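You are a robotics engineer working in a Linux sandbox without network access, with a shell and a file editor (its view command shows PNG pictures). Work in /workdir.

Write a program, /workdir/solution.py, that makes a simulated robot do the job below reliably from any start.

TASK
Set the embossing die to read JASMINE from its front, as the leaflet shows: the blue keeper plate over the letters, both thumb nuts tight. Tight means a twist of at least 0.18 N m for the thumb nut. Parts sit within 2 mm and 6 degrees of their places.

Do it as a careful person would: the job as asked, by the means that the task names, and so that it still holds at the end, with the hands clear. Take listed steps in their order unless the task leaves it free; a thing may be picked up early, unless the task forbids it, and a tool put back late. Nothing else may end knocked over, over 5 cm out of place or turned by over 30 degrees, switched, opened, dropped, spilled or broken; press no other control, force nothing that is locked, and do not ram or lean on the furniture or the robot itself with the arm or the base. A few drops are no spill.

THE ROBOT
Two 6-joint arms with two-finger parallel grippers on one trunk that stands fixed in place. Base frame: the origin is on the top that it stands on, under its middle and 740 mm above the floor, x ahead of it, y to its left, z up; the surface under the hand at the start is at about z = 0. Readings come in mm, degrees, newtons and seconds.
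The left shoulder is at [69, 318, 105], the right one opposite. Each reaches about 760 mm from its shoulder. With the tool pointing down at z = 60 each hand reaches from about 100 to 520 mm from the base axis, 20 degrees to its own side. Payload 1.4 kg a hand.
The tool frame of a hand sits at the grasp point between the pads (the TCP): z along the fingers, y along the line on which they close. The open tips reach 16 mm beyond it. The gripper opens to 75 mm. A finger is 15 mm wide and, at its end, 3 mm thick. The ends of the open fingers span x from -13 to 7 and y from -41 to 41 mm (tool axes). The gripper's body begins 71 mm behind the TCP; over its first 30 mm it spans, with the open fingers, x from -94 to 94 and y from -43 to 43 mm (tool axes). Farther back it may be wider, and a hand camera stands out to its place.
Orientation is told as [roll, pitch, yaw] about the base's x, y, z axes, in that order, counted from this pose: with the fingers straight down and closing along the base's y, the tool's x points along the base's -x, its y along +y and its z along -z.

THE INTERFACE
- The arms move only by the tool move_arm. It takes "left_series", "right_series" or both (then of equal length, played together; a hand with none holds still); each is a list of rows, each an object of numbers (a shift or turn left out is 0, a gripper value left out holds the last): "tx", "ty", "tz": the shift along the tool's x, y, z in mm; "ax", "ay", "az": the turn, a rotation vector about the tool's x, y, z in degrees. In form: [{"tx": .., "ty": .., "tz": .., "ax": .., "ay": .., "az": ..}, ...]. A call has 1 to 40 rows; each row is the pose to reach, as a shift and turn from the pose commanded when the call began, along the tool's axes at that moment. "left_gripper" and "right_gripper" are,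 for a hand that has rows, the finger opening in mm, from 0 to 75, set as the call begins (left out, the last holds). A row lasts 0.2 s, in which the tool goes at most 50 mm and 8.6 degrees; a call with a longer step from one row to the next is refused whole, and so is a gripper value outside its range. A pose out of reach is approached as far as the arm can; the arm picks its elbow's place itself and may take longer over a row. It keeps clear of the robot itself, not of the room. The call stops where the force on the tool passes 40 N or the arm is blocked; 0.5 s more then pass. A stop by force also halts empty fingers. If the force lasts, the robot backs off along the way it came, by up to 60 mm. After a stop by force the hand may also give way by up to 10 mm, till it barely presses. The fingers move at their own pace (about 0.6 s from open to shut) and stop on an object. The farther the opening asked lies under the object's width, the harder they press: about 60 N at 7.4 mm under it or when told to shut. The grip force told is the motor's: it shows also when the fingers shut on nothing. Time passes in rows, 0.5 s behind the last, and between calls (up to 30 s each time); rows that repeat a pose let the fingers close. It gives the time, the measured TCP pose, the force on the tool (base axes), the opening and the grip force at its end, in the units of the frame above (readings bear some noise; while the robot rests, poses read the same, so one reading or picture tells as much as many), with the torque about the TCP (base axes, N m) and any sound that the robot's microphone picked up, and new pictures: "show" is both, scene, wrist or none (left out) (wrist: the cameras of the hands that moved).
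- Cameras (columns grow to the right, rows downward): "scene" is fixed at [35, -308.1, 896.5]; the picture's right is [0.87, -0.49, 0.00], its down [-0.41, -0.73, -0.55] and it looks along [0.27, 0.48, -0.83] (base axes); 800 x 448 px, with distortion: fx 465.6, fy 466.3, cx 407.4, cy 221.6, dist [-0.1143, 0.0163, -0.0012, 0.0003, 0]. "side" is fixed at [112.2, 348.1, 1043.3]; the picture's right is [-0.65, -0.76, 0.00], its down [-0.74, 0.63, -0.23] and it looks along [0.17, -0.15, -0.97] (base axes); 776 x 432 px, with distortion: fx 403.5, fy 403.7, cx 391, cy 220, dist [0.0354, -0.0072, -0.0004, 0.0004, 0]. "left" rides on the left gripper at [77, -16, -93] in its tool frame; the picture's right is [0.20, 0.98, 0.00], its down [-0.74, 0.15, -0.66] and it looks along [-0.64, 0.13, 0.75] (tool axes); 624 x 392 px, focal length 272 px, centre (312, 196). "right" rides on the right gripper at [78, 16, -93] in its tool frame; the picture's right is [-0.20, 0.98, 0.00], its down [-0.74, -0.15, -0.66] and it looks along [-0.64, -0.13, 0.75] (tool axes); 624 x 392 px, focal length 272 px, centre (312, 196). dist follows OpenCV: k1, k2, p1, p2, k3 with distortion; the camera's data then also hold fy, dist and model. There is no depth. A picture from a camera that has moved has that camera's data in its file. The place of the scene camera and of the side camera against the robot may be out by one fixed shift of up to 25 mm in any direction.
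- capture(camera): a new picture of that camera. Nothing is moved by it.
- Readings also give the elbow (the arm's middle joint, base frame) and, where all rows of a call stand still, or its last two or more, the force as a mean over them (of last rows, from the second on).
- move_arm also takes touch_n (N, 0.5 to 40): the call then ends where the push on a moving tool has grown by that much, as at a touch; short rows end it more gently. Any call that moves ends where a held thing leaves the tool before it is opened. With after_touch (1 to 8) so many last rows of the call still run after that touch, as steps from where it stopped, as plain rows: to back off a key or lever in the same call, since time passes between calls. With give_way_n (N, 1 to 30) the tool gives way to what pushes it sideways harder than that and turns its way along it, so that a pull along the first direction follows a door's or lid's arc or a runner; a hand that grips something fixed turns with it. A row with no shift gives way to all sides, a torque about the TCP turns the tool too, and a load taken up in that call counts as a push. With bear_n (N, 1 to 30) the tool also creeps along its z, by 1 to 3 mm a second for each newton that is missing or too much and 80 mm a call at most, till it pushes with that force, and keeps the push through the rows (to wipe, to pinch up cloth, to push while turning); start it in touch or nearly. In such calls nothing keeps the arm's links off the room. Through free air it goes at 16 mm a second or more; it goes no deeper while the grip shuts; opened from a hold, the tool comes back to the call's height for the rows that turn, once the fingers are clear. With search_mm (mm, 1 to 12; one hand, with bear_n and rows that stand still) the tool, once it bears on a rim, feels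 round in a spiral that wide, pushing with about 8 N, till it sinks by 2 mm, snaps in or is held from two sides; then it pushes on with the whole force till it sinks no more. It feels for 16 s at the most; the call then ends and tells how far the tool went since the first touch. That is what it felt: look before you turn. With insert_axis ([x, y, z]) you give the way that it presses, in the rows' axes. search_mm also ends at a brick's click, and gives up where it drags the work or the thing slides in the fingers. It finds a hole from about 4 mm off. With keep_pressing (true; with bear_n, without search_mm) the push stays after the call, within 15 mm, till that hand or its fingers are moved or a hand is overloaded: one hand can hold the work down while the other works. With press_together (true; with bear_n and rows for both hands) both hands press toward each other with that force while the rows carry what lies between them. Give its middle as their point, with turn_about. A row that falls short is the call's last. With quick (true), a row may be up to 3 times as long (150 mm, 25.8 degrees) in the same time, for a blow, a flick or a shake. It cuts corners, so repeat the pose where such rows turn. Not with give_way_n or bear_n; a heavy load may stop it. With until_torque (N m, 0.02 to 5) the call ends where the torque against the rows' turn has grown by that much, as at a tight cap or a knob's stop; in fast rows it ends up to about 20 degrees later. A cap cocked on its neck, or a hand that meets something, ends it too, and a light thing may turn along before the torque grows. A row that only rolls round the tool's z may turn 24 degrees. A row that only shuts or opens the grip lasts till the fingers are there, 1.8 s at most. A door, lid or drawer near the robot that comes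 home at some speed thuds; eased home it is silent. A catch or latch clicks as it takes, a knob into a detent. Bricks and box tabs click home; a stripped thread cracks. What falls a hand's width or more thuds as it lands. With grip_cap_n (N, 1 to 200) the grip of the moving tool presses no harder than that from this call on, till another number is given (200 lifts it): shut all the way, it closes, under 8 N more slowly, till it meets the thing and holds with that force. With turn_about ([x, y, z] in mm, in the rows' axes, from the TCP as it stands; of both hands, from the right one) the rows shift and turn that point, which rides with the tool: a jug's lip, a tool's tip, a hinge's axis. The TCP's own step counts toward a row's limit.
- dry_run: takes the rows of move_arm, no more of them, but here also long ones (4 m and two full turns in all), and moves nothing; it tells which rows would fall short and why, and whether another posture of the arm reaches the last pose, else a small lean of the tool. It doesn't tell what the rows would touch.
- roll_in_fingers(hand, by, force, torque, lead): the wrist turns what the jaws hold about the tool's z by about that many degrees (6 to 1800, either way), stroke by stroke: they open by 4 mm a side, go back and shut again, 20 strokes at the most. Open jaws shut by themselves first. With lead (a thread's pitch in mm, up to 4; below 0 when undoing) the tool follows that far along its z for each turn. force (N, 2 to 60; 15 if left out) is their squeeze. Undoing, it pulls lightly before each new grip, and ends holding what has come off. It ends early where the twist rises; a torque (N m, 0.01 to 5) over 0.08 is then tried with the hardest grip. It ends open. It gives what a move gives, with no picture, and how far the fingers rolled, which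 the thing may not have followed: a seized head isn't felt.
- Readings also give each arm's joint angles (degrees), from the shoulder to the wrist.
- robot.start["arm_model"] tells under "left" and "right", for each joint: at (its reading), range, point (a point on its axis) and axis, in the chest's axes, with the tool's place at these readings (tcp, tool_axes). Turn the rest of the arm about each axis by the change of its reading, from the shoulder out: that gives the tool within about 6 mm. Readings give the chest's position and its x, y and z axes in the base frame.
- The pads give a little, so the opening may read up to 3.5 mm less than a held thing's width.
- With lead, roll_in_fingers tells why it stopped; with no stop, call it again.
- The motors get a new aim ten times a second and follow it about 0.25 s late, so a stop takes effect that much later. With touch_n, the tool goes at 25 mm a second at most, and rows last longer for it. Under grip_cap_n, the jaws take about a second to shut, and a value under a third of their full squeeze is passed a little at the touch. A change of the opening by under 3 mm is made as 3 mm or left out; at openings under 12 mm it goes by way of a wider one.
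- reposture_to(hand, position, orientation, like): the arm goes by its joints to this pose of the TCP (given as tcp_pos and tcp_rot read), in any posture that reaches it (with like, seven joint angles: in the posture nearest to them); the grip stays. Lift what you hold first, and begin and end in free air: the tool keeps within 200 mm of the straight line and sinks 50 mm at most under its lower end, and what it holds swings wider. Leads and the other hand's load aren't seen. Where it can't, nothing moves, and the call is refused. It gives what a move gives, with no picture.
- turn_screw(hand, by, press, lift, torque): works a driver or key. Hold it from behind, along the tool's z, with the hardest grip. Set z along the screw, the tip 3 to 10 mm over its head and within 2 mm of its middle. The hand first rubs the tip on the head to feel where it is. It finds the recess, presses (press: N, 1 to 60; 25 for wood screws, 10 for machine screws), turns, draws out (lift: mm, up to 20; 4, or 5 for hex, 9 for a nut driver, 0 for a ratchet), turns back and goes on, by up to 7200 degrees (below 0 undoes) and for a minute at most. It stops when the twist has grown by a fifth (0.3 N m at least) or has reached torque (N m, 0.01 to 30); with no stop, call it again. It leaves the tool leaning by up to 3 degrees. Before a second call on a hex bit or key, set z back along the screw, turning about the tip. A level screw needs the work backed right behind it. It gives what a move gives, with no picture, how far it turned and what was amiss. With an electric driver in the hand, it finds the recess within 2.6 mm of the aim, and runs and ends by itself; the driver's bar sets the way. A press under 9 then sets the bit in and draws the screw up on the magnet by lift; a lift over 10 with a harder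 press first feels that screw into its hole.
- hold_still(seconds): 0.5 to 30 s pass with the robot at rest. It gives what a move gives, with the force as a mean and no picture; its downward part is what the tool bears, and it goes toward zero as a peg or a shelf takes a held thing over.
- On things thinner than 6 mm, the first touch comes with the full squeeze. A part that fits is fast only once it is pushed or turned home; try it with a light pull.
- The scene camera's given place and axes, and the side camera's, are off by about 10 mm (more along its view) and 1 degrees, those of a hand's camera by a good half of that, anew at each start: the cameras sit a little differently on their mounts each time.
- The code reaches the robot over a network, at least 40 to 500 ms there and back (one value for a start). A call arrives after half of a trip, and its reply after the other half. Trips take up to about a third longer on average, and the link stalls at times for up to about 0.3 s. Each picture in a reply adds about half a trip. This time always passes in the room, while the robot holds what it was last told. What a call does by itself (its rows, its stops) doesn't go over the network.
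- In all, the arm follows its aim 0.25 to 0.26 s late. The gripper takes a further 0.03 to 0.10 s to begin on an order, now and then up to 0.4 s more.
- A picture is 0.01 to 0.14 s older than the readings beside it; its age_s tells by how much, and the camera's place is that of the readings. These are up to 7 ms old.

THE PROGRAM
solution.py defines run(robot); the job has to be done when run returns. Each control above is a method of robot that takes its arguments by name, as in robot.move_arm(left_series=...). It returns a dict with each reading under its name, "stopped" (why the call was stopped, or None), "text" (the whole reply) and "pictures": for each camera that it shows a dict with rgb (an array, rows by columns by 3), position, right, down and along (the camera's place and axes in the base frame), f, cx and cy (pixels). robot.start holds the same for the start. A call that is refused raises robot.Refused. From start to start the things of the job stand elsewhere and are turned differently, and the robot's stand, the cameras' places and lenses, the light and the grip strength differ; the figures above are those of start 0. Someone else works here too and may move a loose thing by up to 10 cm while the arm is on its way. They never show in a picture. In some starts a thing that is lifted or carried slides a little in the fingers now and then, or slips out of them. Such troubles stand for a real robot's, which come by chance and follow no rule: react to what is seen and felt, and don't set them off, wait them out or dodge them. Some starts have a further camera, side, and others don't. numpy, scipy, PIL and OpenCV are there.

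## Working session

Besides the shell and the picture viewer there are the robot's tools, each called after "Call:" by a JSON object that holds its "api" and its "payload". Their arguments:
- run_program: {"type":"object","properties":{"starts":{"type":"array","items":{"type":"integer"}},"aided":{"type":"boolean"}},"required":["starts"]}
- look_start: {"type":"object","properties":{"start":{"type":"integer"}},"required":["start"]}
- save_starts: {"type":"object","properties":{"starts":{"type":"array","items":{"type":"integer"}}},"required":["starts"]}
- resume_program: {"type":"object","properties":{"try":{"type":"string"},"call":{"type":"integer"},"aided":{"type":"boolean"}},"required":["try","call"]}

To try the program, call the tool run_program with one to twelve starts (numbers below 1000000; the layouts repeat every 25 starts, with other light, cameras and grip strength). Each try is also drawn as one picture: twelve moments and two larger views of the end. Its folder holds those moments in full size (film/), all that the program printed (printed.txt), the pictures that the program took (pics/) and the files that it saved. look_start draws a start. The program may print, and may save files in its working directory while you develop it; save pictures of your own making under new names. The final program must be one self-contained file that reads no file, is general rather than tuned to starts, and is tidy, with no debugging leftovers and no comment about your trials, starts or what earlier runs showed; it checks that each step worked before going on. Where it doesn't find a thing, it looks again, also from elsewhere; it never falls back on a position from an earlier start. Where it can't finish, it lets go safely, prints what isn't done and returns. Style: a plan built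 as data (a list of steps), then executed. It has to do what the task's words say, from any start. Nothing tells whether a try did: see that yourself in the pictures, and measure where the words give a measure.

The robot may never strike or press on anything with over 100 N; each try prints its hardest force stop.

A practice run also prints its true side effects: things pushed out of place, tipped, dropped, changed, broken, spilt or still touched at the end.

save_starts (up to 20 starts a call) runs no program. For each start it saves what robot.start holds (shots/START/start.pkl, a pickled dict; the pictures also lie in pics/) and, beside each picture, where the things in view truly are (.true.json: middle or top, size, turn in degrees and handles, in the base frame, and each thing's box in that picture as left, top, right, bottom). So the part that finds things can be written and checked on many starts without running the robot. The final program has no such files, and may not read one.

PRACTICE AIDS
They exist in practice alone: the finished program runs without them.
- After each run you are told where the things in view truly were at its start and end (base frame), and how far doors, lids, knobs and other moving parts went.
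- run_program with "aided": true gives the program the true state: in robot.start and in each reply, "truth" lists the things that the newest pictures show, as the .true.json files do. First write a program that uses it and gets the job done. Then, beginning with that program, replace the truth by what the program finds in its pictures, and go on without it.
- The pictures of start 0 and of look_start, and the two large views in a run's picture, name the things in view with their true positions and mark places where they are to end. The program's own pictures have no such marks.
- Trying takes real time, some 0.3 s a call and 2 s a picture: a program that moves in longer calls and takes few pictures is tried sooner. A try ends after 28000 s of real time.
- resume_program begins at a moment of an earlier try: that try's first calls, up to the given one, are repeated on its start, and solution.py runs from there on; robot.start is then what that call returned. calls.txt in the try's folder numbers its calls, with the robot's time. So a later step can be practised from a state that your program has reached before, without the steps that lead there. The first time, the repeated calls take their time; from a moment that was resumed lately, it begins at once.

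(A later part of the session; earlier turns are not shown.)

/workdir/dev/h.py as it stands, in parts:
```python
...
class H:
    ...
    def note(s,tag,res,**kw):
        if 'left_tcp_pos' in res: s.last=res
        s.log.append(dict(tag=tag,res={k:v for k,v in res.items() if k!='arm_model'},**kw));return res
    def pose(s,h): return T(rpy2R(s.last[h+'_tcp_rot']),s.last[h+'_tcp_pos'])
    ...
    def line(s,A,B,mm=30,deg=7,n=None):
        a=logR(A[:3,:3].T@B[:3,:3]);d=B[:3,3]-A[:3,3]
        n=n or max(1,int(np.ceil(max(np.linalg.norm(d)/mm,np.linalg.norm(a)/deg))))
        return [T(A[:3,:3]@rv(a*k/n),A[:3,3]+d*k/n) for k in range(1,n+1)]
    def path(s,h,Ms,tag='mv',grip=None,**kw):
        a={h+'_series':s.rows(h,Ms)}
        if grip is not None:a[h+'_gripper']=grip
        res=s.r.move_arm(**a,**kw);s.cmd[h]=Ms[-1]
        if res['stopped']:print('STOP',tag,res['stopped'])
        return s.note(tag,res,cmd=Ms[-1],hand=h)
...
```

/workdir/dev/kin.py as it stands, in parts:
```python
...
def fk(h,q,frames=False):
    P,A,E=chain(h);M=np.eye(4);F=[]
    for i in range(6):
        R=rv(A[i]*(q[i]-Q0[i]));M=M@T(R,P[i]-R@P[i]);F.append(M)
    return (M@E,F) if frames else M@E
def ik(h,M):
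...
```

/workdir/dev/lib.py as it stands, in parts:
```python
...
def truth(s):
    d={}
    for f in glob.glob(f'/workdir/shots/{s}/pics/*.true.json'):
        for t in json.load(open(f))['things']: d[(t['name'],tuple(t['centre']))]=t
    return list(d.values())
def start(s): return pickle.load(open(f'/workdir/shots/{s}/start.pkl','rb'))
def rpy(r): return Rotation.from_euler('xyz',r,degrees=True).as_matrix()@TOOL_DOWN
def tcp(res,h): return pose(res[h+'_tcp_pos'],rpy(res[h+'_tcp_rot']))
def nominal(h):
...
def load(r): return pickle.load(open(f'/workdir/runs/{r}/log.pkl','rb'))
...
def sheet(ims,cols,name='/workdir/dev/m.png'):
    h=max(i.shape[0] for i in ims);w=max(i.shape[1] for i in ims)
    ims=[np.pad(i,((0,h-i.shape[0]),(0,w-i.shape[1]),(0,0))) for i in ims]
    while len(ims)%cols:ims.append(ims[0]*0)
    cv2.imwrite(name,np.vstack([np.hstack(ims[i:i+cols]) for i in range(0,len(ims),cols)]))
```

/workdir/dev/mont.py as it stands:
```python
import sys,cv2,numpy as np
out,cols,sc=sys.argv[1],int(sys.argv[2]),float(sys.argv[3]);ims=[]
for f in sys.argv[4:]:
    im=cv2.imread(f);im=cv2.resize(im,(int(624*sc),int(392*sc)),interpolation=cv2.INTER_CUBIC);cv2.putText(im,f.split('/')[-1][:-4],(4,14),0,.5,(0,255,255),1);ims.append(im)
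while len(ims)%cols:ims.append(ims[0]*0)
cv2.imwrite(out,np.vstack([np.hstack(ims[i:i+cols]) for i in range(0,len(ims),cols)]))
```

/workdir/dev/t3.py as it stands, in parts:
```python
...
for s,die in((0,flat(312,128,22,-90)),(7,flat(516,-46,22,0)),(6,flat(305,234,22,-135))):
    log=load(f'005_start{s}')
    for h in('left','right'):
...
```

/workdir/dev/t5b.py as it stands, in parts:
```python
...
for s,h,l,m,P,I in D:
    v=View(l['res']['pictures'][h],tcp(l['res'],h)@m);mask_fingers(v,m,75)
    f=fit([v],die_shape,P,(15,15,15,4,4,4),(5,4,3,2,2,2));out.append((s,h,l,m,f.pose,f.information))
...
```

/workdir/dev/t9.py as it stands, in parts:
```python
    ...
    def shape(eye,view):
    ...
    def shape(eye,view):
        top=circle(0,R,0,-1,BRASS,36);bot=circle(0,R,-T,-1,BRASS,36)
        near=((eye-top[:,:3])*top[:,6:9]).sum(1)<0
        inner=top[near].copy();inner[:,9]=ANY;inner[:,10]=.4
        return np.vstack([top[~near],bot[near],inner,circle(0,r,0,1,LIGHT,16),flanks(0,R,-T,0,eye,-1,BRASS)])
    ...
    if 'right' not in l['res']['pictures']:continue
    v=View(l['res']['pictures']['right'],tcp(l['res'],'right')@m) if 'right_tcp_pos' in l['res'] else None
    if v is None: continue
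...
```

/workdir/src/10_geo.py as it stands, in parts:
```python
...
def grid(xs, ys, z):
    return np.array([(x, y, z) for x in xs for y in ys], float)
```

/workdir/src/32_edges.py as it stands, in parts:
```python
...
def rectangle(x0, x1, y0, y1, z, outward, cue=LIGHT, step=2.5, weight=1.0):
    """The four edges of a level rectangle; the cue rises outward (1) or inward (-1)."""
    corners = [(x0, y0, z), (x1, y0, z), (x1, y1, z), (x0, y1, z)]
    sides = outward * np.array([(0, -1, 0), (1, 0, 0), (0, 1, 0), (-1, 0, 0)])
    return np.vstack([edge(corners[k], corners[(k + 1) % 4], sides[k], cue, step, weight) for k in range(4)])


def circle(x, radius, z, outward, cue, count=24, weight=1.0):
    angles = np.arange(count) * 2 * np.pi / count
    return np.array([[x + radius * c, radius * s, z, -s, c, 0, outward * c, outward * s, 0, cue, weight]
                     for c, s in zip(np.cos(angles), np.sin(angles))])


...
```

```bash
cd /workdir/dev
cat > t10.py <<'E'
from lib import *
import kin
import matplotlib; matplotlib.use('Agg'); import matplotlib.pyplot as plt
fig,ax=plt.subplots(3,6,figsize=(20,10))
for r,s in enumerate((0,7,6)):
  log=load(f'005_start{s}')
  for h,c in(('left','b'),('right','r')):
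    prev=None
    for l in log:
        if l.get('hand')!=h or 'cmd' not in l or l['res']['stopped']:continue
        qc=kin.ik(h,l['cmd']);q=kin.ik(h,tcp(l['res'],h))
        if qc is None or q is None:continue
        if prev is not None:
            for j in range(6):ax[r,j].plot(np.arcsinh(qc[j]-prev[j]),np.clip(qc[j]-q[j],-2,2),c+'.');ax[r,j].grid(True)
        prev=q
plt.tight_layout();plt.savefig('m.png',dpi=80)
for s in range(25):
    st=start(s);print(s,st['chest position'],sorted(st['pictures']),[np.round(j['point']).tolist() for j in st['arm_model']['left']['joints'][:1]] if 'joints' in st['arm_model']['left'] else '',[t['foot_top_z'][0] for t in truth(s) if 'nut' in t['name']],st['left_tcp_pos'],st['right_tcp_pos'])
E
python3 t10.py
```

```text
Traceback (most recent call last):
  File "/workdir/dev/t10.py", line 3, in <module>
    import matplotlib; matplotlib.use('Agg'); import matplotlib.pyplot as plt
    ^^^^^^^^^^^^^^^^^
ModuleNotFoundError: No module named 'matplotlib'
```

View /workdir/dev/m.png

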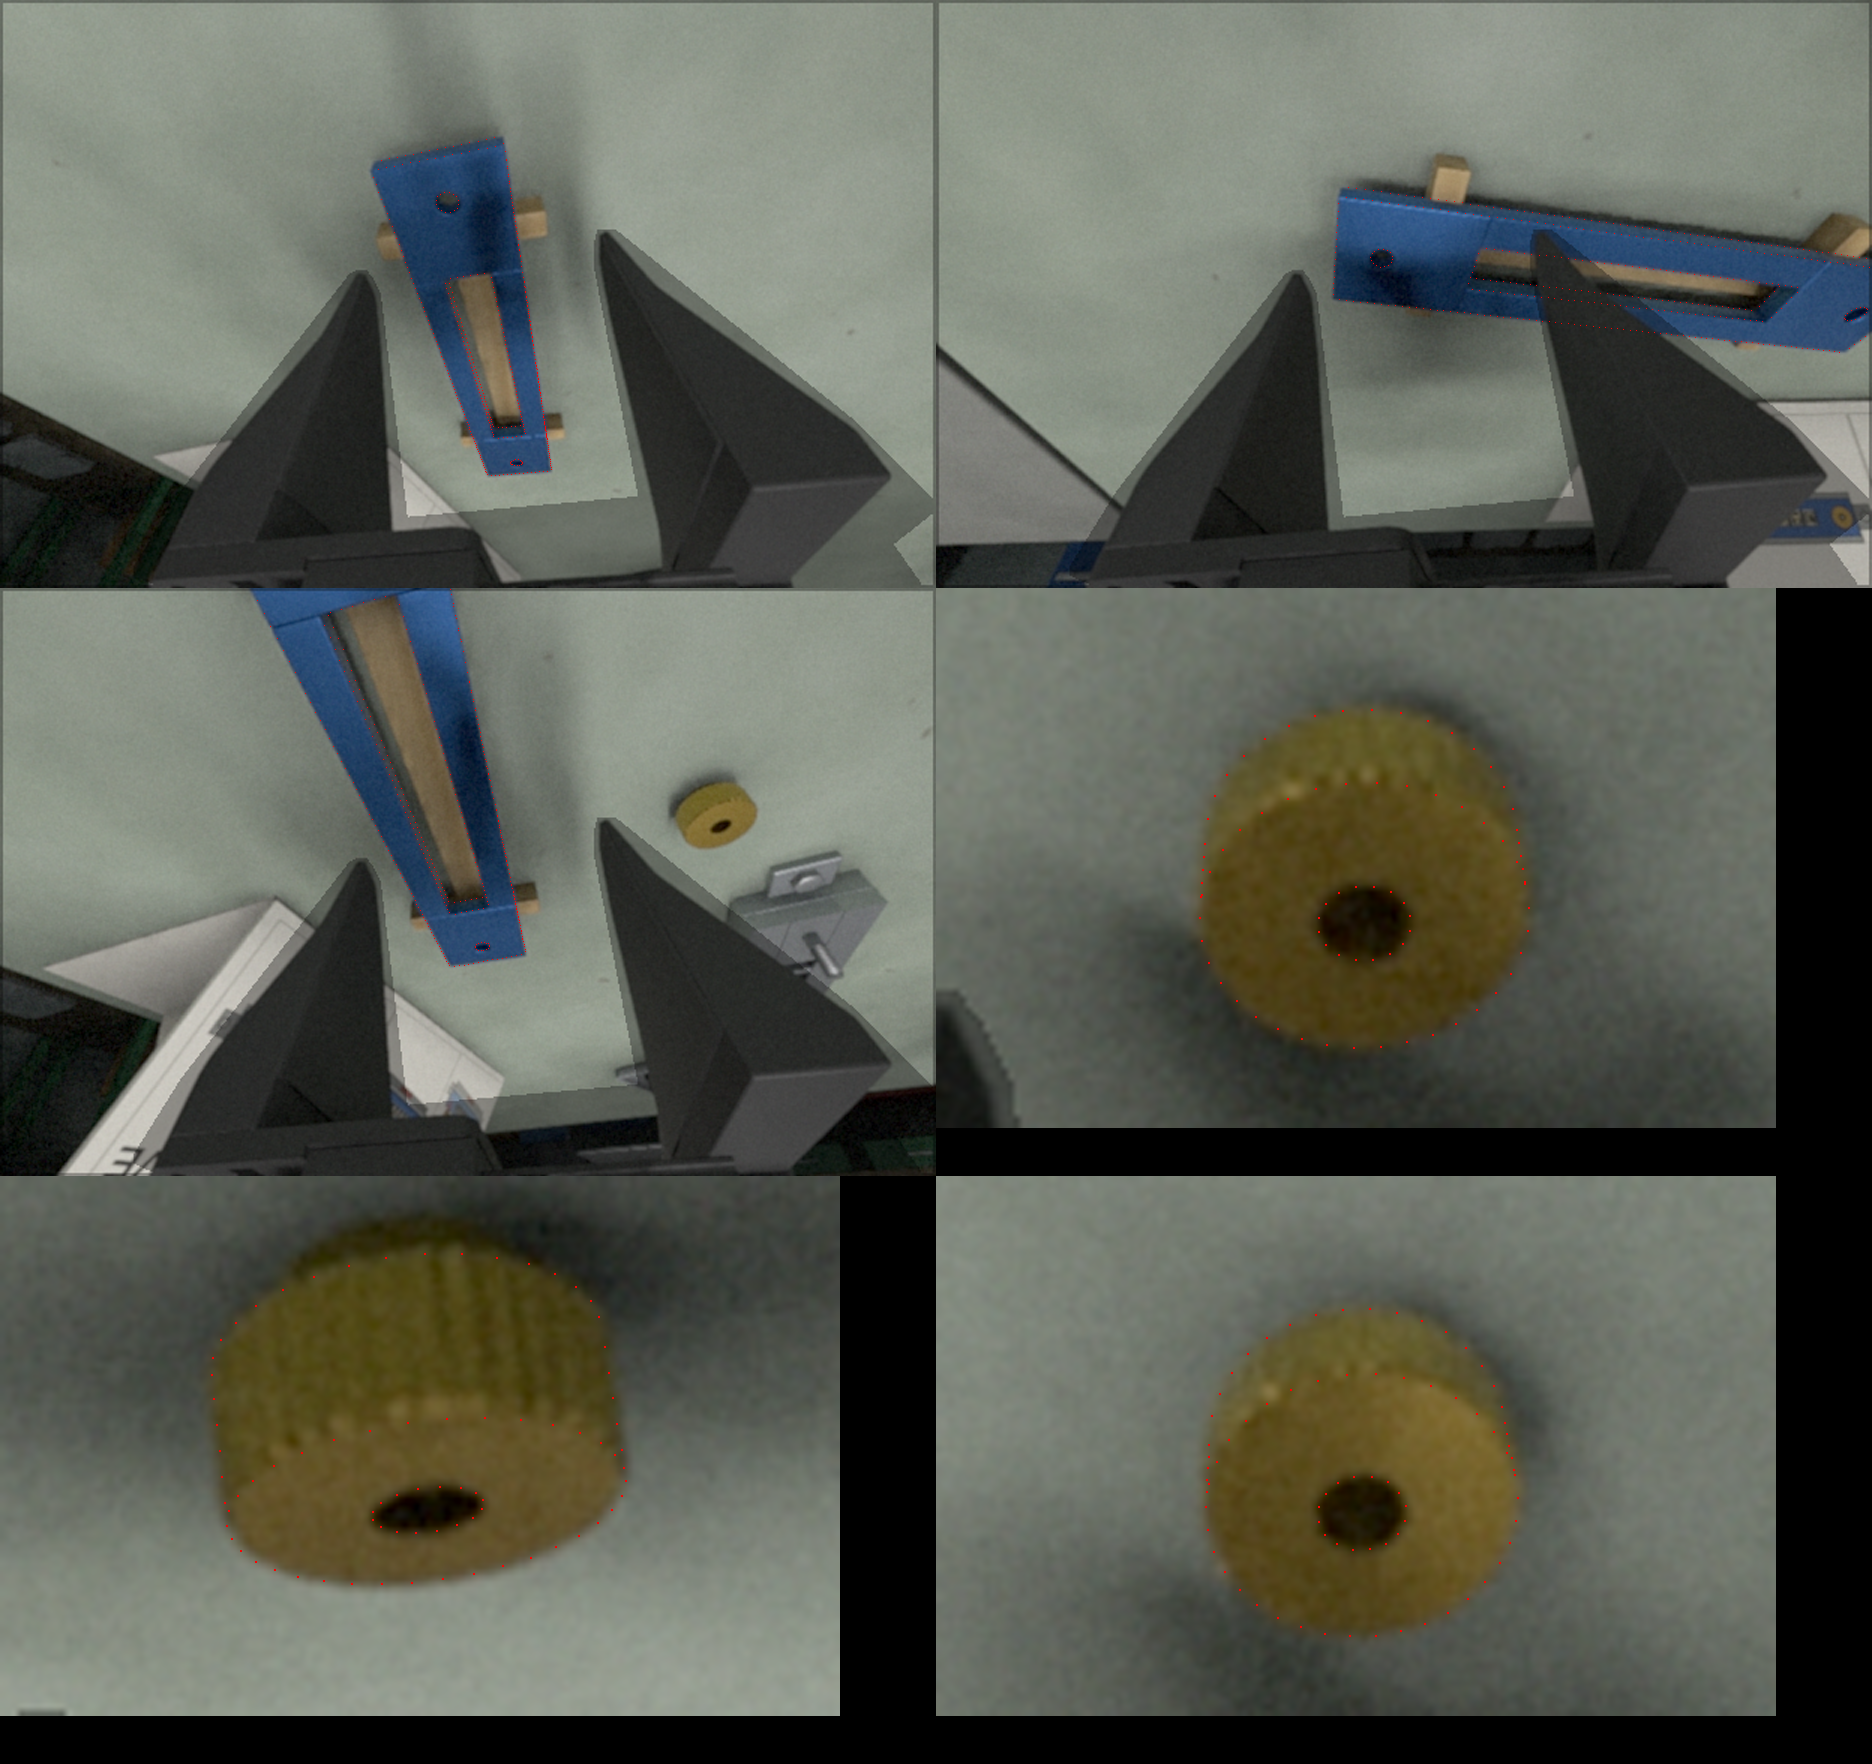

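```bash
cd /workdir/dev; cat >> lib.py <<'E'
def plot(series,xr,yr,size=(260,200),title=''):
    im=np.full((size[1],size[0],3),255,np.uint8);f=lambda x,y:(int((x-xr[0])/(xr[1]-xr[0])*size[0]),int((yr[1]-y)/(yr[1]-yr[0])*size[1]))
    cv2.line(im,f(xr[0],0),f(xr[1],0),(180,)*3);cv2.line(im,f(0,yr[0]),f(0,yr[1]),(180,)*3);cv2.rectangle(im,(0,0),(size[0]-1,size[1]-1),(0,0,0))
    for k,(xs,ys) in enumerate(series):
        for x,y in zip(xs,ys):cv2.circle(im,f(x,y),2,[(255,0,0),(0,0,255),(0,150,0),(0,0,0)][k%4],-1)
    cv2.putText(im,title,(3,12),0,.4,(0,0,0));return im
E
cat > t10.py <<'E'
from lib import *
import kin
ims=[]
for r,s in enumerate((0,7,6)):
  log=load(f'005_start{s}');D={}
  for h in('left','right'):
    prev=None;D[h]=[]
    for l in log:
        if l.get('hand')!=h or 'cmd' not in l or l['res']['stopped']:continue
        qc=kin.ik(h,l['cmd']);q=kin.ik(h,tcp(l['res'],h))
        if qc is None or q is None:continue
        if prev is not None:D[h].append((np.arcsinh(qc-prev),qc-q))
        prev=q
  for j in range(6):ims.append(plot([np.array(D[h])[:,:,j].T for h in D],(-5,5),(-1.5,1.5),title=f's{s} J{j+1} +-1.5'))
sheet(ims,6)
for s in range(25):
    st=start(s);print(s,st['chest position'],len(st['pictures']),[t['foot_top_z'][0] for t in truth(s) if 'nut' in t['name']],st['left_tcp_pos'],st['right_tcp_pos'])
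E
python3 t10.py
```

```text
0 [-0.0, -0.1, 104.8] 4 [0.0, 0.0] [189.0, 628.5, 113.2] [396.9, -296.1, 121.0]
1 [-0.1, -0.3, 104.9] 4 [0.0, 0.0] [387.9, 220.3, 117.1] [397.3, -295.8, 120.8]
2 [0.2, -0.0, 104.9] 4 [0.0, 0.0] [388.2, 219.7, 117.7] [395.6, -296.5, 123.8]
3 [-0.2, -0.0, 105.0] 4 [0.0, 0.0] [386.2, 220.9, 144.3] [398.8, -295.9, 119.8]
4 [0.2, -0.1, 105.1] 4 [0.0, 0.0] [159.3, 540.5, 124.2] [378.3, -407.4, 129.8]
5 [0.1, -0.1, 105.1] 4 [0.0, 0.0] [396.0, 296.2, 136.1] [397.5, -295.9, 120.8]
6 [-0.0, 0.2, 104.8] 4 [0.0, 0.0] [186.1, 622.1, 113.9] [397.9, -296.2, 124.1]
7 [0.1, -0.2, 105.2] 4 [0.0, 0.0] [388.1, 220.8, 121.7] [398.3, -296.2, 126.5]
8 [0.0, 0.0, 105.0] 4 [0.0, 0.0] [387.1, 221.1, 125.0] [398.2, -295.9, 120.1]
9 [-0.1, -0.0, 105.0] 4 [0.0, 0.0] [189.0, 628.3, 115.0] [395.7, -296.2, 123.1]
10 [0.0, 0.0, 105.0] 4 [0.0, 0.0] [388.0, 220.7, 118.4] [396.8, -296.3, 121.6]
11 [-0.1, -0.0, 105.0] 4 [0.0, 0.0] [188.5, 628.6, 112.5] [397.5, -296.0, 120.9]
12 [-0.0, 0.1, 105.0] 4 [0.0, 0.0] [389.6, 220.2, 147.8] [397.1, -296.2, 120.5]
13 [0.0, -0.0, 104.9] 4 [0.0, 0.0] [187.4, 628.4, 109.1] [397.8, -295.8, 120.1]
14 [-0.2, -0.1, 104.9] 4 [0.0, 0.0] [188.6, 627.6, 112.7] [397.7, -296.3, 120.9]
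15 [-0.1, -0.0, 104.9] 4 [0.0, 0.0] [387.6, 221.1, 124.1] [397.2, -296.2, 120.6]
16 [0.1, -0.0, 105.1] 4 [0.0, 0.0] [397.1, 295.8, 115.4] [397.2, -296.4, 121.0]
17 [0.0, 0.1, 105.0] 4 [0.0, 0.0] [388.0, 220.8, 124.7] [397.0, -296.3, 120.4]
18 [0.1, -0.1, 105.0] 4 [0.0, 0.0] [159.4, 541.1, 124.6] [398.2, -295.6, 126.9]
19 [-0.1, 0.1, 105.0] 4 [0.0, 0.0] [159.7, 541.8, 126.7] [398.6, -295.8, 127.2]
20 [0.2, 0.1, 104.8] 4 [0.0, 0.0] [295.7, 377.6, 129.3] [397.6, -296.1, 120.5]
21 [0.2, 0.1, 104.9] 4 [0.0, 0.0] [188.7, 628.0, 107.7] [398.0, -295.8, 129.4]
22 [-0.0, -0.2, 104.9] 4 [0.0, 0.0] [160.3, 541.4, 126.1] [398.7, -300.3, 129.0]
23 [0.0, -0.2, 105.0] 4 [0.0, 0.0] [188.7, 628.7, 113.0] [398.0, -299.4, 124.3]
24 [-0.1, 0.1, 105.0] 4 [0.0, 0.0] [188.9, 628.3, 113.2] [397.9, -296.2, 120.8]
```

View /workdir/dev/m.png

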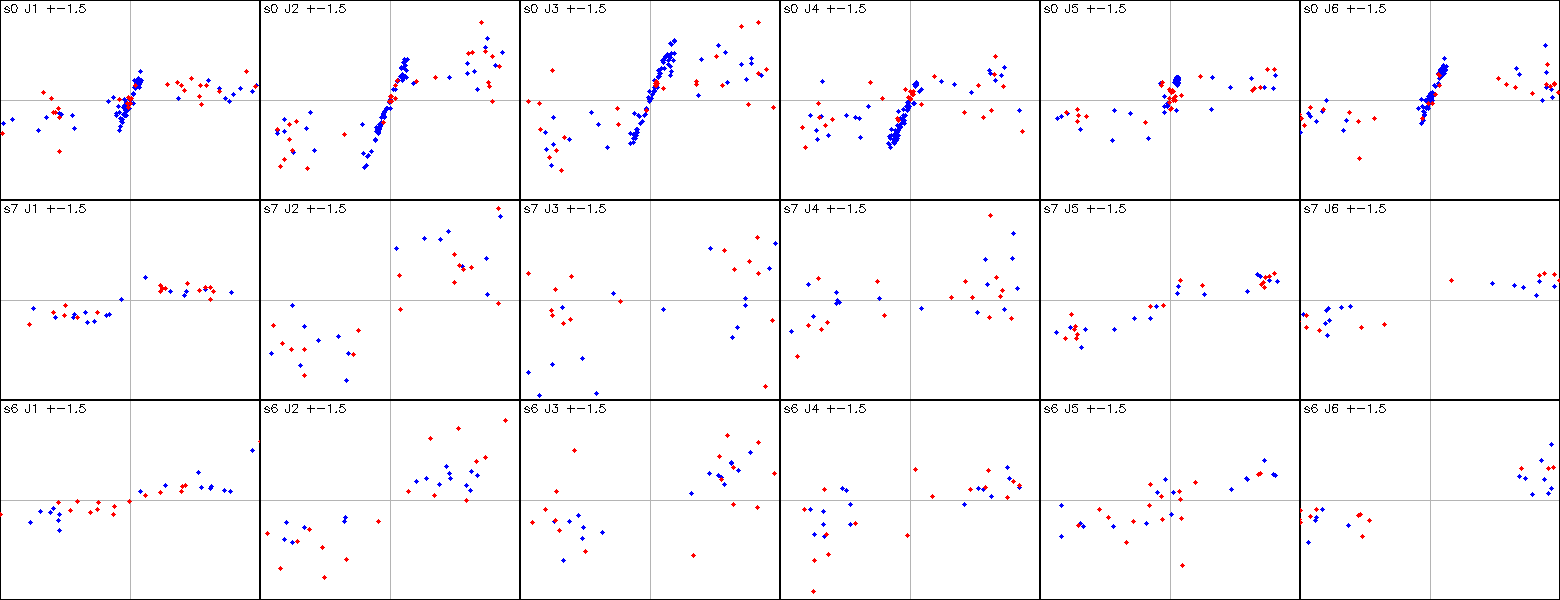

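```bash
cd /workdir; cat > src/10_geo.py <<'E'
import itertools

import cv2
import numpy as np
from scipy.optimize import least_squares, linear_sum_assignment
from scipy.spatial.transform import Rotation

# ---------------------------------------------------------------- poses (mm, degrees, 4 x 4 matrices, also in stacks)

UP = np.array([0.0, 0.0, 1.0])
TOOL_DOWN = np.diag([-1.0, 1.0, -1.0])


def rot(vector):
    vector = np.radians(np.asarray(vector, float))
    angle = np.linalg.norm(vector, axis=-1)[..., None, None] + 1e-12
    cross = np.zeros(vector.shape + (3,))
    cross[..., [2, 0, 1], [1, 2, 0]], cross[..., [1, 2, 0], [2, 0, 1]] = vector, -vector
    return np.eye(3) + np.sin(angle) / angle * cross + (1 - np.cos(angle)) / angle ** 2 * cross @ cross


def rot_vector(matrix):
    matrix = matrix[..., :3, :3]
    return np.degrees(Rotation.from_matrix(matrix.reshape(-1, 3, 3)).as_rotvec()).reshape(matrix.shape[:-1])


def pose(position=(0, 0, 0), axes=np.eye(3)):
    result = np.zeros(np.broadcast_shapes(np.shape(position)[:-1], np.shape(axes)[:-2]) + (4, 4))
    result[..., :3, :3], result[..., :3, 3], result[..., 3, 3] = axes, position, 1
    return result


def flat(x, y, z, yaw=0.0):
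    """A level pose."""
    return pose(np.stack(np.broadcast_arrays(x, y, z), -1), rot(np.multiply.outer(yaw, UP)))


def inverse(p):
    axes = np.swapaxes(p[..., :3, :3], -1, -2)
    return pose(-(axes @ p[..., :3, 3:])[..., 0], axes)


def apply(p, points):
    points = np.asarray(points, float)
    return points @ np.swapaxes(p[..., :3, :3], -1, -2) + (p[..., None, :3, 3] if p.ndim > 2 and points.ndim > 1
                                                           else p[..., :3, 3])


def shifted(p, shift):
    """The pose moved along the base's axes."""
    return pose(p[..., :3, 3] + np.asarray(shift, float), p[..., :3, :3])


def nudge(step):
    """The small pose for six numbers: a shift and a rotation vector."""
    return pose(step[..., :3], rot(step[..., 3:6]))


def gap(a, b):
    """Shift and turn, along the base's axes, that lead from pose a to pose b."""
    turn = rot_vector(b[..., :3, :3] @ np.swapaxes(a[..., :3, :3], -1, -2))
    return np.concatenate([b[..., :3, 3] - a[..., :3, 3], turn], -1)


def moved(p, step):
    """The pose after a shift and a turn about its own origin, both along the base's axes."""
    return pose(p[..., :3, 3] + step[..., :3], rot(step[..., 3:6]) @ p[..., :3, :3])


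def yaw_of(p):
    return np.degrees(np.arctan2(p[1, 0], p[0, 0]))


def lean_of(p):
    return np.degrees(np.arccos(np.clip(p[2, 2], -1, 1)))


def wrap(angle, period=360.0):
    return (angle + period / 2) % period - period / 2


def norm(vector):
    return float(np.linalg.norm(vector))


def grid(xs, ys, z):
    return np.array([(x, y, z) for x in xs for y in ys], float)


E
cat > src/20_arm.py <<'E'
# ---------------------------------------------------------------- the arms' geometry

SIDES = {"left": 1, "right": -1}
JOINT_LIMITS = np.array([[-148, 173], [-88, 118], [2, 175], [-88, 88], [2, 178], [-118, 118]], float)
JOINT_ZEROS = np.array([0, 0, 90, 0, 90, 0.0])
FLANGE = pose((131, 0, -44), np.array([[0, 0, 1], [0, 1, 0], [-1, 0, 0]]))


def joint_layout(side):
    """Where each joint sits on the link before it, and its axis."""
    s = SIDES[side]
    return (np.array([(60, 300 * s, 105), (20, 0, 0), (0, 0, 264), (245, 0, 60), (74, 0, 0), (35.3, 0, 0)]),
            np.array([(0, 0, -s), (0, 1, 0), (0, 1, 0), (0, 1, 0), (0, 0, s), (-s, 0, 0)], float))


def link_poses(side, joints):
    """The poses of the six links and of the tool."""
    places, axes = joint_layout(side)
    steps = pose(places, rot(axes * (joints - JOINT_ZEROS)[..., None]))
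    links = list(itertools.accumulate(np.moveaxis(steps, -3, 0), np.matmul))
    return links + [links[-1] @ FLANGE]


def solve_joints(side, tool):
    """The joint angles, elbow up, for a pose of the tool; NaN where it is out of reach."""
    s, x, z = SIDES[side], tool[..., :3, 0], tool[..., :3, 2]
    wrist = tool[..., :3, 3] - 166.3 * z - 44 * x - joint_layout(side)[0][0]
    swing = np.arctan2(wrist[..., 1], wrist[..., 0])
    outward = np.stack([np.cos(swing), np.sin(swing), 0 * swing], -1)
    yaw = np.arcsin(np.clip((z * np.cross(UP, outward)).sum(-1), -1, 1))
    pitch = np.arctan2(-z[..., 2], (z * outward).sum(-1))
    out = np.hypot(wrist[..., 0], wrist[..., 1]) - 20 - 74 * np.cos(pitch)
    up = wrist[..., 2] + 74 * np.sin(pitch)
    upper, fore = 264.0, np.hypot(245, 60)
    cosine = (out ** 2 + up ** 2 - upper ** 2 - fore ** 2) / (2 * upper * fore)
    bend = np.arccos(np.where(np.abs(cosine) <= 1, cosine, np.nan))
    shoulder = np.arctan2(out, up) - np.arctan2(fore * np.sin(bend), upper + fore * np.cos(bend))
    elbow = bend + np.arctan2(60, 245)
    back = np.sin(pitch)[..., None] * outward + np.cos(pitch)[..., None] * UP
    roll = np.arctan2((x * np.cross(back, z)).sum(-1), -(x * back).sum(-1))
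    return np.degrees(np.stack([-s * swing, shoulder, elbow, pitch - shoulder - elbow + np.pi / 2,
                                np.pi / 2 + s * yaw, -s * roll], -1))


E
cat > dev/x1.py <<'E'
import sys;sys.path.insert(0,'/workdir/dev')
from lib import *
D=np.array([.3,.7,.7,.55,.4,.5])
class A:
    def __init__(s,robot,h):
        s.r=robot;s.h=h;P=tcp(robot.start,h);s.cmd=P
        s.res=robot.reposture_to(hand=h,position=P[:3,3].tolist(),orientation=list(robot.start[h+'_tcp_rot']))
    def q(s):return solve_joints(s.h,tcp(s.res,s.h))
    def play(s,Q,**kw):
        Ps=link_poses(s.h,np.array(Q))[-1];d=inverse(s.cmd)@Ps
        rows=[dict(zip(('tx','ty','tz','ax','ay','az'),map(float,r))) for r in np.c_[d[:,:3,3],rot_vector(d)]]
        s.res=s.r.move_arm(**{s.h+'_series':rows},**kw);s.cmd=Ps[-1]
        if s.res['stopped']:print(s.res['stopped'])
    def go(s,q,n=None):
        q0=solve_joints(s.h,s.cmd);n=n or int(np.abs(q-q0).max()/2.5)+1
        Q=list(np.linspace(q0,q,n+1)[1:])
        while Q:s.play(Q[:40]);Q=Q[40:]
def run(robot):
    out=open('out.txt','w');rng=np.random.default_rng(0);a=A(robot,'right');log=[]
    def err(q):return gap(link_poses(a.h,q)[-1],tcp(a.res,a.h))[:3]
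    for name,P in(('near',pose((400,-300,90),TOOL_DOWN)),('far',pose((620,-380,90),rot((0,-35,0))@TOOL_DOWN))):
      a.go(solve_joints(a.h,P))
      for strat in('plain','d1_16_2.5','d1_30_3','d2_24_2','d2_40_2','d3_39_1.8','int','pulse'):
        E=[];J=[]
        for k in range(8):
            q=solve_joints(a.h,shifted(P,rng.uniform(-12,12,3)));a.go(q,3);es=[]
            if strat[0]=='d':
                w,n,amp=strat[1:].split('_');w,n,amp=int(w),int(n),float(amp)
                ks=np.arange(n);sg=np.where((ks//w)%2,-1,1)*np.linspace(amp,.5,n);sg[-1]=0
                a.play(q+sg[:,None]*D*[1,1,-1,1,1,1])
            elif strat=='int':
                c=q.copy()
                for i in range(6):
                    e=q-a.q();c=c+.8*e;a.play([c]);es.append(norm(err(q)));log.append((strat,q,c,a.q()))
            elif strat=='pulse':
                d=D.copy()
                for i in range(6):
                    q0=a.q();e=q-q0;c=q+np.sign(e)*d*(np.abs(e)>.06);a.play([c,c,q]);es.append(norm(err(q)));log.append((strat,q,c,a.q()))
                    r=(q-a.q())*np.sign(e);d=np.where(np.abs(e)>.06,d+np.where(r>.8*np.abs(e),.15*D+.5*r,.7*r),d)
            E.append(np.r_[err(q),es]);J.append(a.q()-q)
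        E=np.array(E);J=np.array(J)
        print(name,strat,'mean',E[:,:3].mean(0),'sd',E[:,:3].std(0),'J',J.mean(0),J.std(0),E[:,3:].mean(0),file=out,flush=True)
    pickle.dump(log,open('log.pkl','wb'))
E
cat > solution.py <<'E'
import sys;sys.path.insert(0,'/workdir/dev')
from x1 import run
E
cd dev; python3 -c "
from lib import *
import kin
for h in SIDES:
  q=np.array([20,30,60,40,70,50.]);P=link_poses(h,q)[-1];print(np.abs(P-kin.fk(h,q)).max(),solve_joints(h,P),solve_joints(h,link_poses(h,np.array([q,q+5]))[-1]))
print(flat(1,2,3,30),apply(flat([1,2],2,3,[30,40]),np.ones((3,3))).shape,apply(flat([1,2],2,3,[30,40]),np.ones(3)).shape)
"
```

```text
4.96527263749158e-11 [20. 30. 60. 40. 70. 50.] [[20. 30. 60. 40. 70. 50.]
 [25. 35. 65. 45. 75. 55.]]
4.96527263749158e-11 [20. 30. 60. 40. 70. 50.] [[20. 30. 60. 40. 70. 50.]
 [25. 35. 65. 45. 75. 55.]]
[[ 0.87 -0.5   0.    1.  ]
 [ 0.5   0.87  0.    2.  ]
 [ 0.    0.    1.    3.  ]
 [ 0.    0.    0.    1.  ]] (2, 3, 3) (2, 3)
```

Call:
{"api": "run_program", "payload": {"starts": [0,6], "aided": true}}

```text
start 0: the program ran to its end; ended at 905 s after 403 calls; force stops 0; side effects: none; picture: runs/007_start0/film.png
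truly, at the start (base frame, mm): letter j block middle [351.0, 364.0, 19.0], turned -72.0 degrees; letter a block middle [336.0, 410.0, 19.0], turned -72.0 degrees; letter s block middle [404.0, 382.0, 19.0], turned -72.0 degrees; letter m block middle [359.0, 519.0, 19.0], turned -72.0 degrees; letter i block middle [389.0, 427.0, 19.0], turned -72.0 degrees; letter n block middle [291.0, 547.0, 19.0], turned -72.0 degrees; letter e block middle [306.0, 501.0, 19.0], turned -72.0 degrees; keeper plate middle [468.0, -146.0, 18.0], turned -100.0 degrees; thumb nut middle [362.0, -86.0, 9.0], turned 113.0 degrees; thumb nut middle [191.0, -146.0, 9.0], turned 150.0 degrees; letter t block middle [344.0, 564.0, 19.0], turned -72.0 degrees; plate rest middle [468.0, -146.0, 7.0], turned -100.0 degrees; letter o block middle [321.0, 456.0, 19.0], turned -72.0 degrees; letter tray middle [348.0, 464.0, 7.0], turned -72.0 degrees; letter l block middle [374.0, 473.0, 19.0], turned -72.0 degrees
truly, at the end (base frame, mm): letter j block middle [351.0, 364.0, 19.0], turned -72.0 degrees; letter a block middle [336.0, 410.0, 19.0], turned -72.0 degrees; letter s block middle [404.0, 382.0, 19.0], turned -72.0 degrees; letter m block middle [359.0, 519.0, 19.0], turned -72.0 degrees; letter i block middle [389.0, 427.0, 19.0], turned -72.0 degrees; letter n block middle [291.0, 547.0, 19.0], turned -72.0 degrees; letter e block middle [306.0, 501.0, 19.0], turned -72.0 degrees; keeper plate middle [468.0, -146.0, 18.0], turned -100.0 degrees; thumb nut middle [362.0, -86.0, 9.0], turned 113.0 degrees; thumb nut middle [191.0, -146.0, 9.0], turned 150.0 degrees; letter t block middle [344.0, 564.0, 19.0], turned -72.0 degrees; letter o block middle [321.0, 456.0, 19.0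], turned -72.0 degrees; letter tray middle [348.0, 464.0, 7.0], turned -72.0 degrees; letter l block middle [374.0, 473.0, 19.0], turned -72.0 degrees; plate rest middle [468.0, -146.0, 7.0], turned -100.0 degrees

start 6: the program ran to its end; ended at 956 s after 403 calls; force stops 0; side effects: none; picture: runs/007_start6/film.png
truly, at the start (base frame, mm): letter j block middle [462.0, 411.0, 19.0], turned -152.0 degrees; letter a block middle [504.0, 433.0, 19.0], turned -152.0 degrees; letter s block middle [488.0, 361.0, 19.0], turned -152.0 degrees; letter m block middle [615.0, 428.0, 19.0], turned -152.0 degrees; letter i block middle [530.0, 383.0, 19.0], turned -152.0 degrees; letter n block middle [632.0, 500.0, 19.0], turned -152.0 degrees; letter e block middle [589.0, 478.0, 19.0], turned -152.0 degrees; keeper plate middle [235.0, -5.0, 18.0], turned -156.0 degrees; thumb nut middle [167.0, 97.0, 9.0], turned -159.0 degrees; thumb nut middle [77.0, 85.0, 9.0], turned -138.0 degrees; leaflet middle [494.0, -34.0, 133.0], turned -138.0 degrees; plate rest middle [235.0, -5.0, 7.0], turned -156.0 degrees; letter o block middle [547.0, 455.0, 19.0], turned -152.0 degrees
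truly, at the end (base frame, mm): letter j block middle [462.0, 411.0, 19.0], turned -152.0 degrees; letter a block middle [504.0, 433.0, 19.0], turned -152.0 degrees; letter s block middle [488.0, 361.0, 19.0], turned -152.0 degrees; letter m block middle [615.0, 428.0, 19.0], turned -152.0 degrees; letter i block middle [530.0, 383.0, 19.0], turned -152.0 degrees; letter n block middle [632.0, 500.0, 19.0], turned -152.0 degrees; letter e block middle [589.0, 478.0, 19.0], turned -152.0 degrees; keeper plate middle [235.0, -5.0, 18.0], turned -156.0 degrees; thumb nut middle [167.0, 97.0, 9.0], turned -159.0 degrees; thumb nut middle [77.0, 85.0, 9.0], turned -138.0 degrees; leaflet middle [494.0, -34.0, 133.0], turned -138.0 degrees; letter o block middle [547.0, 455.0, 19.0], turned -152.0 degrees
```

```bash
cd /workdir; cat runs/007_start0/out.txt runs/007_start6/out.txt
```

```text
near plain mean [ 0.14 -0.08 -0.45] sd [1.64 1.59 2.9 ] J [-0.03  0.21 -0.15  0.13 -0.    0.07] [0.23 0.61 0.45 0.27 0.   0.3 ] []
near d1_16_2.5 mean [-0.49 -0.14 -0.05] sd [0.27 0.29 0.85] J [ 0.01 -0.04  0.08  0.03  0.05 -0.04] [0.08 0.13 0.16 0.16 0.07 0.08] []
near d1_30_3 mean [-0.86 -0.16 -0.47] sd [0.56 0.37 0.25] J [-0.01 -0.03  0.18  0.01  0.02 -0.03] [0.06 0.08 0.1  0.09 0.07 0.07] []
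near d2_24_2 mean [-0.19 -0.14 -1.06] sd [0.7  0.23 0.71] J [ 0.03  0.04  0.2  -0.16  0.11  0.01] [0.04 0.07 0.12 0.13 0.13 0.11] []
near d2_40_2 mean [-0.31 -0.24 -1.07] sd [0.62 0.39 0.58] J [-0.01 -0.02  0.28 -0.22  0.08  0.03] [0.07 0.1  0.13 0.17 0.04 0.06] []
near d3_39_1.8 mean [-0.69 -0.14 -0.86] sd [0.63 0.29 0.85] J [0.03 0.06 0.15 0.01 0.12 0.03] [0.06 0.1  0.21 0.21 0.1  0.1 ] []
near int mean [ 0.18 -0.04  0.01] sd [1.22 0.41 1.07] J [ 0.   -0.07  0.08 -0.12  0.   -0.06] [0.08 0.26 0.15 0.19 0.07 0.1 ] [1.25 0.99 0.78 1.11 0.95 1.55]
near pulse mean [-0.15 -0.12 -0.34] sd [0.59 0.41 0.75] J [-0.01 -0.03  0.13 -0.09  0.03  0.03] [0.07 0.06 0.21 0.12 0.07 0.11] [1.77 1.43 1.64 1.59 1.16 0.95]
far plain mean [-1.34  0.07 -0.11] sd [1.12 1.21 5.22] J [ 0.   -0.39  0.71 -0.24  0.1   0.14] [0.18 0.78 0.78 0.55 0.25 0.24] []
far d1_16_2.5 mean [-0.97 -1.07 -2.  ] sd [0.63 0.4  1.91] J [-0.12  0.01  0.35 -0.08 -0.02 -0.1 ] [0.04 0.17 0.45 0.35 0.05 0.09] []
far d1_30_3 mean [-0.63 -0.45 -1.7 ] sd [0.69 0.45 1.42] J [-0.05  0.05  0.2  -0.03 -0.01 -0.05] [0.05 0.12 0.4  0.23 0.07 0.09] []
far d2_24_2 mean [-1.22 -0.55 -3.02] sd [0.7  0.41 2.09] J [-0.09 -0.07  0.69 -0.29 -0.05  0.  ] [0.04 0.22 0.55 0.36 0.06 0.07] []
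far d2_40_2 mean [-1.52 -0.76 -2.08] sd [0.57 0.68 1.91] J [-0.11 -0.24  0.81 -0.33 -0.08 -0.14] [0.07 0.23 0.37 0.25 0.08 0.08] []
far d3_39_1.8 mean [-1.2  -0.7  -2.12] sd [0.67 0.29 1.81] J [-0.1   0.    0.36 -0.04 -0.04 -0.04] [0.05 0.17 0.49 0.35 0.11 0.11] []
far int mean [ 0.31 -0.09 -0.11] sd [1.36 0.3  2.74] J [-0.01  0.08 -0.11 -0.   -0.05 -0.07] [0.05 0.21 0.56 0.29 0.18 0.1 ] [2.8  1.26 1.5  1.6  2.56 2.4 ]
far pulse mean [-0.86 -0.96 -2.98] sd [1.38 0.52 3.9 ] J [-0.11 -0.13  0.86 -0.56 -0.01 -0.04] [0.07 0.28 0.89 0.43 0.13 0.05] [3.48 2.22 2.58 2.7  2.96 4.25]
near plain mean [-0.46 -0.04 -0.49] sd [1.77 1.38 3.41] J [-0.04  0.14 -0.03  0.15 -0.1  -0.11] [0.19 0.59 0.53 0.3  0.   0.37] []
near d1_16_2.5 mean [-0.87  0.02 -0.65] sd [0.41 0.4  0.39] J [0.03 0.03 0.15 0.05 0.05 0.  ] [0.07 0.08 0.08 0.07 0.09 0.09] []
near d1_30_3 mean [-0.67  0.11 -0.43] sd [0.75 0.28 0.54] J [0.04 0.05 0.07 0.08 0.05 0.02] [0.07 0.12 0.21 0.15 0.05 0.09] []
near d2_24_2 mean [-0.31  0.02 -1.2 ] sd [0.62 0.58 0.67] J [-0.01  0.1   0.16 -0.09 -0.04 -0.01] [0.09 0.08 0.23 0.17 0.07 0.11] []
near d2_40_2 mean [-0.33 -0.05 -0.6 ] sd [0.68 0.32 0.62] J [-0.01 -0.01  0.16 -0.09 -0.01 -0.05] [0.05 0.11 0.14 0.19 0.08 0.1 ] []
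near d3_39_1.8 mean [-0.66  0.11 -1.21] sd [0.79 0.18 0.76] J [ 0.03  0.07  0.21 -0.07  0.04  0.01] [0.04 0.08 0.15 0.13 0.05 0.09] []
near int mean [-0.19 -0.13 -0.61] sd [0.5  0.4  0.73] J [-0.03  0.06  0.06 -0.03 -0.01 -0.01] [0.11 0.2  0.18 0.11 0.13 0.15] [1.32 0.77 0.69 0.87 0.93 0.97]
near pulse mean [-0.23 -0.23 -0.45] sd [0.8  0.48 0.59] J [-0.04 -0.04  0.16 -0.11 -0.02 -0.07] [0.08 0.13 0.13 0.15 0.05 0.05] [1.47 1.46 1.32 1.29 1.32 1.18]
far plain mean [-0.48  0.34  1.6 ] sd [0.74 0.8  4.32] J [-0.01 -0.21  0.04  0.12 -0.08  0.13] [0.12 0.77 0.77 0.56 0.27 0.27] []
far d1_16_2.5 mean [-0.42 -0.44 -0.95] sd [0.6  0.3  1.93] J [-0.09  0.12 -0.08  0.15 -0.14 -0.06] [0.05 0.18 0.45 0.33 0.08 0.06] []
far d1_30_3 mean [-0.59 -0.67 -1.79] sd [0.51 0.36 2.21] J [-0.12  0.05  0.25 -0.09 -0.15 -0.07] [0.03 0.2  0.38 0.27 0.11 0.07] []
far d2_24_2 mean [-0.49 -0.6  -2.34] sd [0.57 0.42 2.67] J [-0.09  0.11  0.26 -0.14 -0.09 -0.03] [0.05 0.09 0.48 0.3  0.12 0.1 ] []
far d2_40_2 mean [-0.8  -0.98 -2.56] sd [0.56 0.3  3.53] J [-0.13  0.01  0.48 -0.24 -0.08 -0.04] [0.04 0.19 0.62 0.39 0.1  0.11] []
far d3_39_1.8 mean [-0.61 -1.04 -0.67] sd [0.5  0.45 2.51] J [-0.15  0.02  0.06  0.06 -0.12 -0.03] [0.04 0.14 0.32 0.21 0.11 0.13] []
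far int mean [-0.18 -0.37  0.4 ] sd [0.57 0.76 2.66] J [-0.04  0.   -0.1   0.12 -0.   -0.  ] [0.06 0.37 0.26 0.18 0.13 0.07] [2.04 1.47 1.63 3.27 3.69 2.59]
far pulse mean [-0.32 -0.21 -0.89] sd [0.76 0.54 1.68] J [-0.02  0.03  0.1  -0.02  0.   -0.05] [0.09 0.09 0.4  0.31 0.15 0.12] [4.08 1.88 1.93 1.47 2.99 1.96]
```

```bash
cd /workdir
cd dev; python3 - <<'E'
from lib import *
for s in (1,6,16):
    print([t for t in truth(s) if t['name']=='leaflet'])
print(start(0)['pictures']['left'].keys(), [k for k in start(0)])
E
cd ..; ls runs/004_start0/pics | tr '\n' ' '; python3 dev/mont.py dev/m.png 3 1.0 shots/1/pics/000_scene.png shots/1/pics/000_side.png shots/6/pics/000_scene.png shots/6/pics/000_side.png shots/2/pics/000_scene.png shots/16/pics/000_scene.png
```

```text
[{'name': 'leaflet', 'centre': [470.0, 371.0, 133.0], 'size': [420.0, 193.0, 265.0], 'yaw': 2.0, 'tilt': 0, 'foot_top_z': [0.0, 265.0], 'box': [307, 0, 624, 392]}]
[{'name': 'leaflet', 'centre': [494.0, -34.0, 133.0], 'size': [420.0, 193.0, 265.0], 'yaw': -138.0, 'tilt': 0, 'foot_top_z': [0.0, 265.0]}]
[{'name': 'leaflet', 'centre': [444.0, 7.0, 133.0], 'size': [420.0, 193.0, 265.0], 'yaw': -137.0, 'tilt': 0, 'foot_top_z': [0.0, 265.0], 'box': [0, 15, 184, 392]}]
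dict_keys(['position', 'right', 'down', 'along', 'f', 'cx', 'cy', 'age_s', 'rgb']) ['stopped', 'text', 't', 'left_tcp_pos', 'left_tcp_rot', 'left_wrist_force', 'left_wrist_torque', 'left_gripper_width', 'left_grip_force', 'left_joint angles', 'left_elbow', 'right_tcp_pos', 'right_tcp_rot', 'right_wrist_force', 'right_wrist_torque', 'right_gripper_width', 'right_grip_force', 'right_joint angles', 'right_elbow', 'chest position', 'chest axes', 'pictures', 'arm_model']
000_left.json 000_left.png 000_right.json 000_right.png 000_scene.json 000_scene.png 000_side.json 000_side.png 002_left.json 002_left.png 003_left.json 003_left.png 004_left.json 004_left.png 006_left.json 006_left.png 007_left.json 007_left.png 008_left.json 008_left.png 010_left.json 010_left.png 011_left.json 011_left.png 012_left.json 012_left.png 014_left.json 014_left.png 015_left.json 015_left.png 016_left.json 016_left.png 017_left.json 017_left.png 021_right.json 021_right.png 023_right.json 023_right.png 024_right.json 024_right.png 025_right.json 025_right.png 
```

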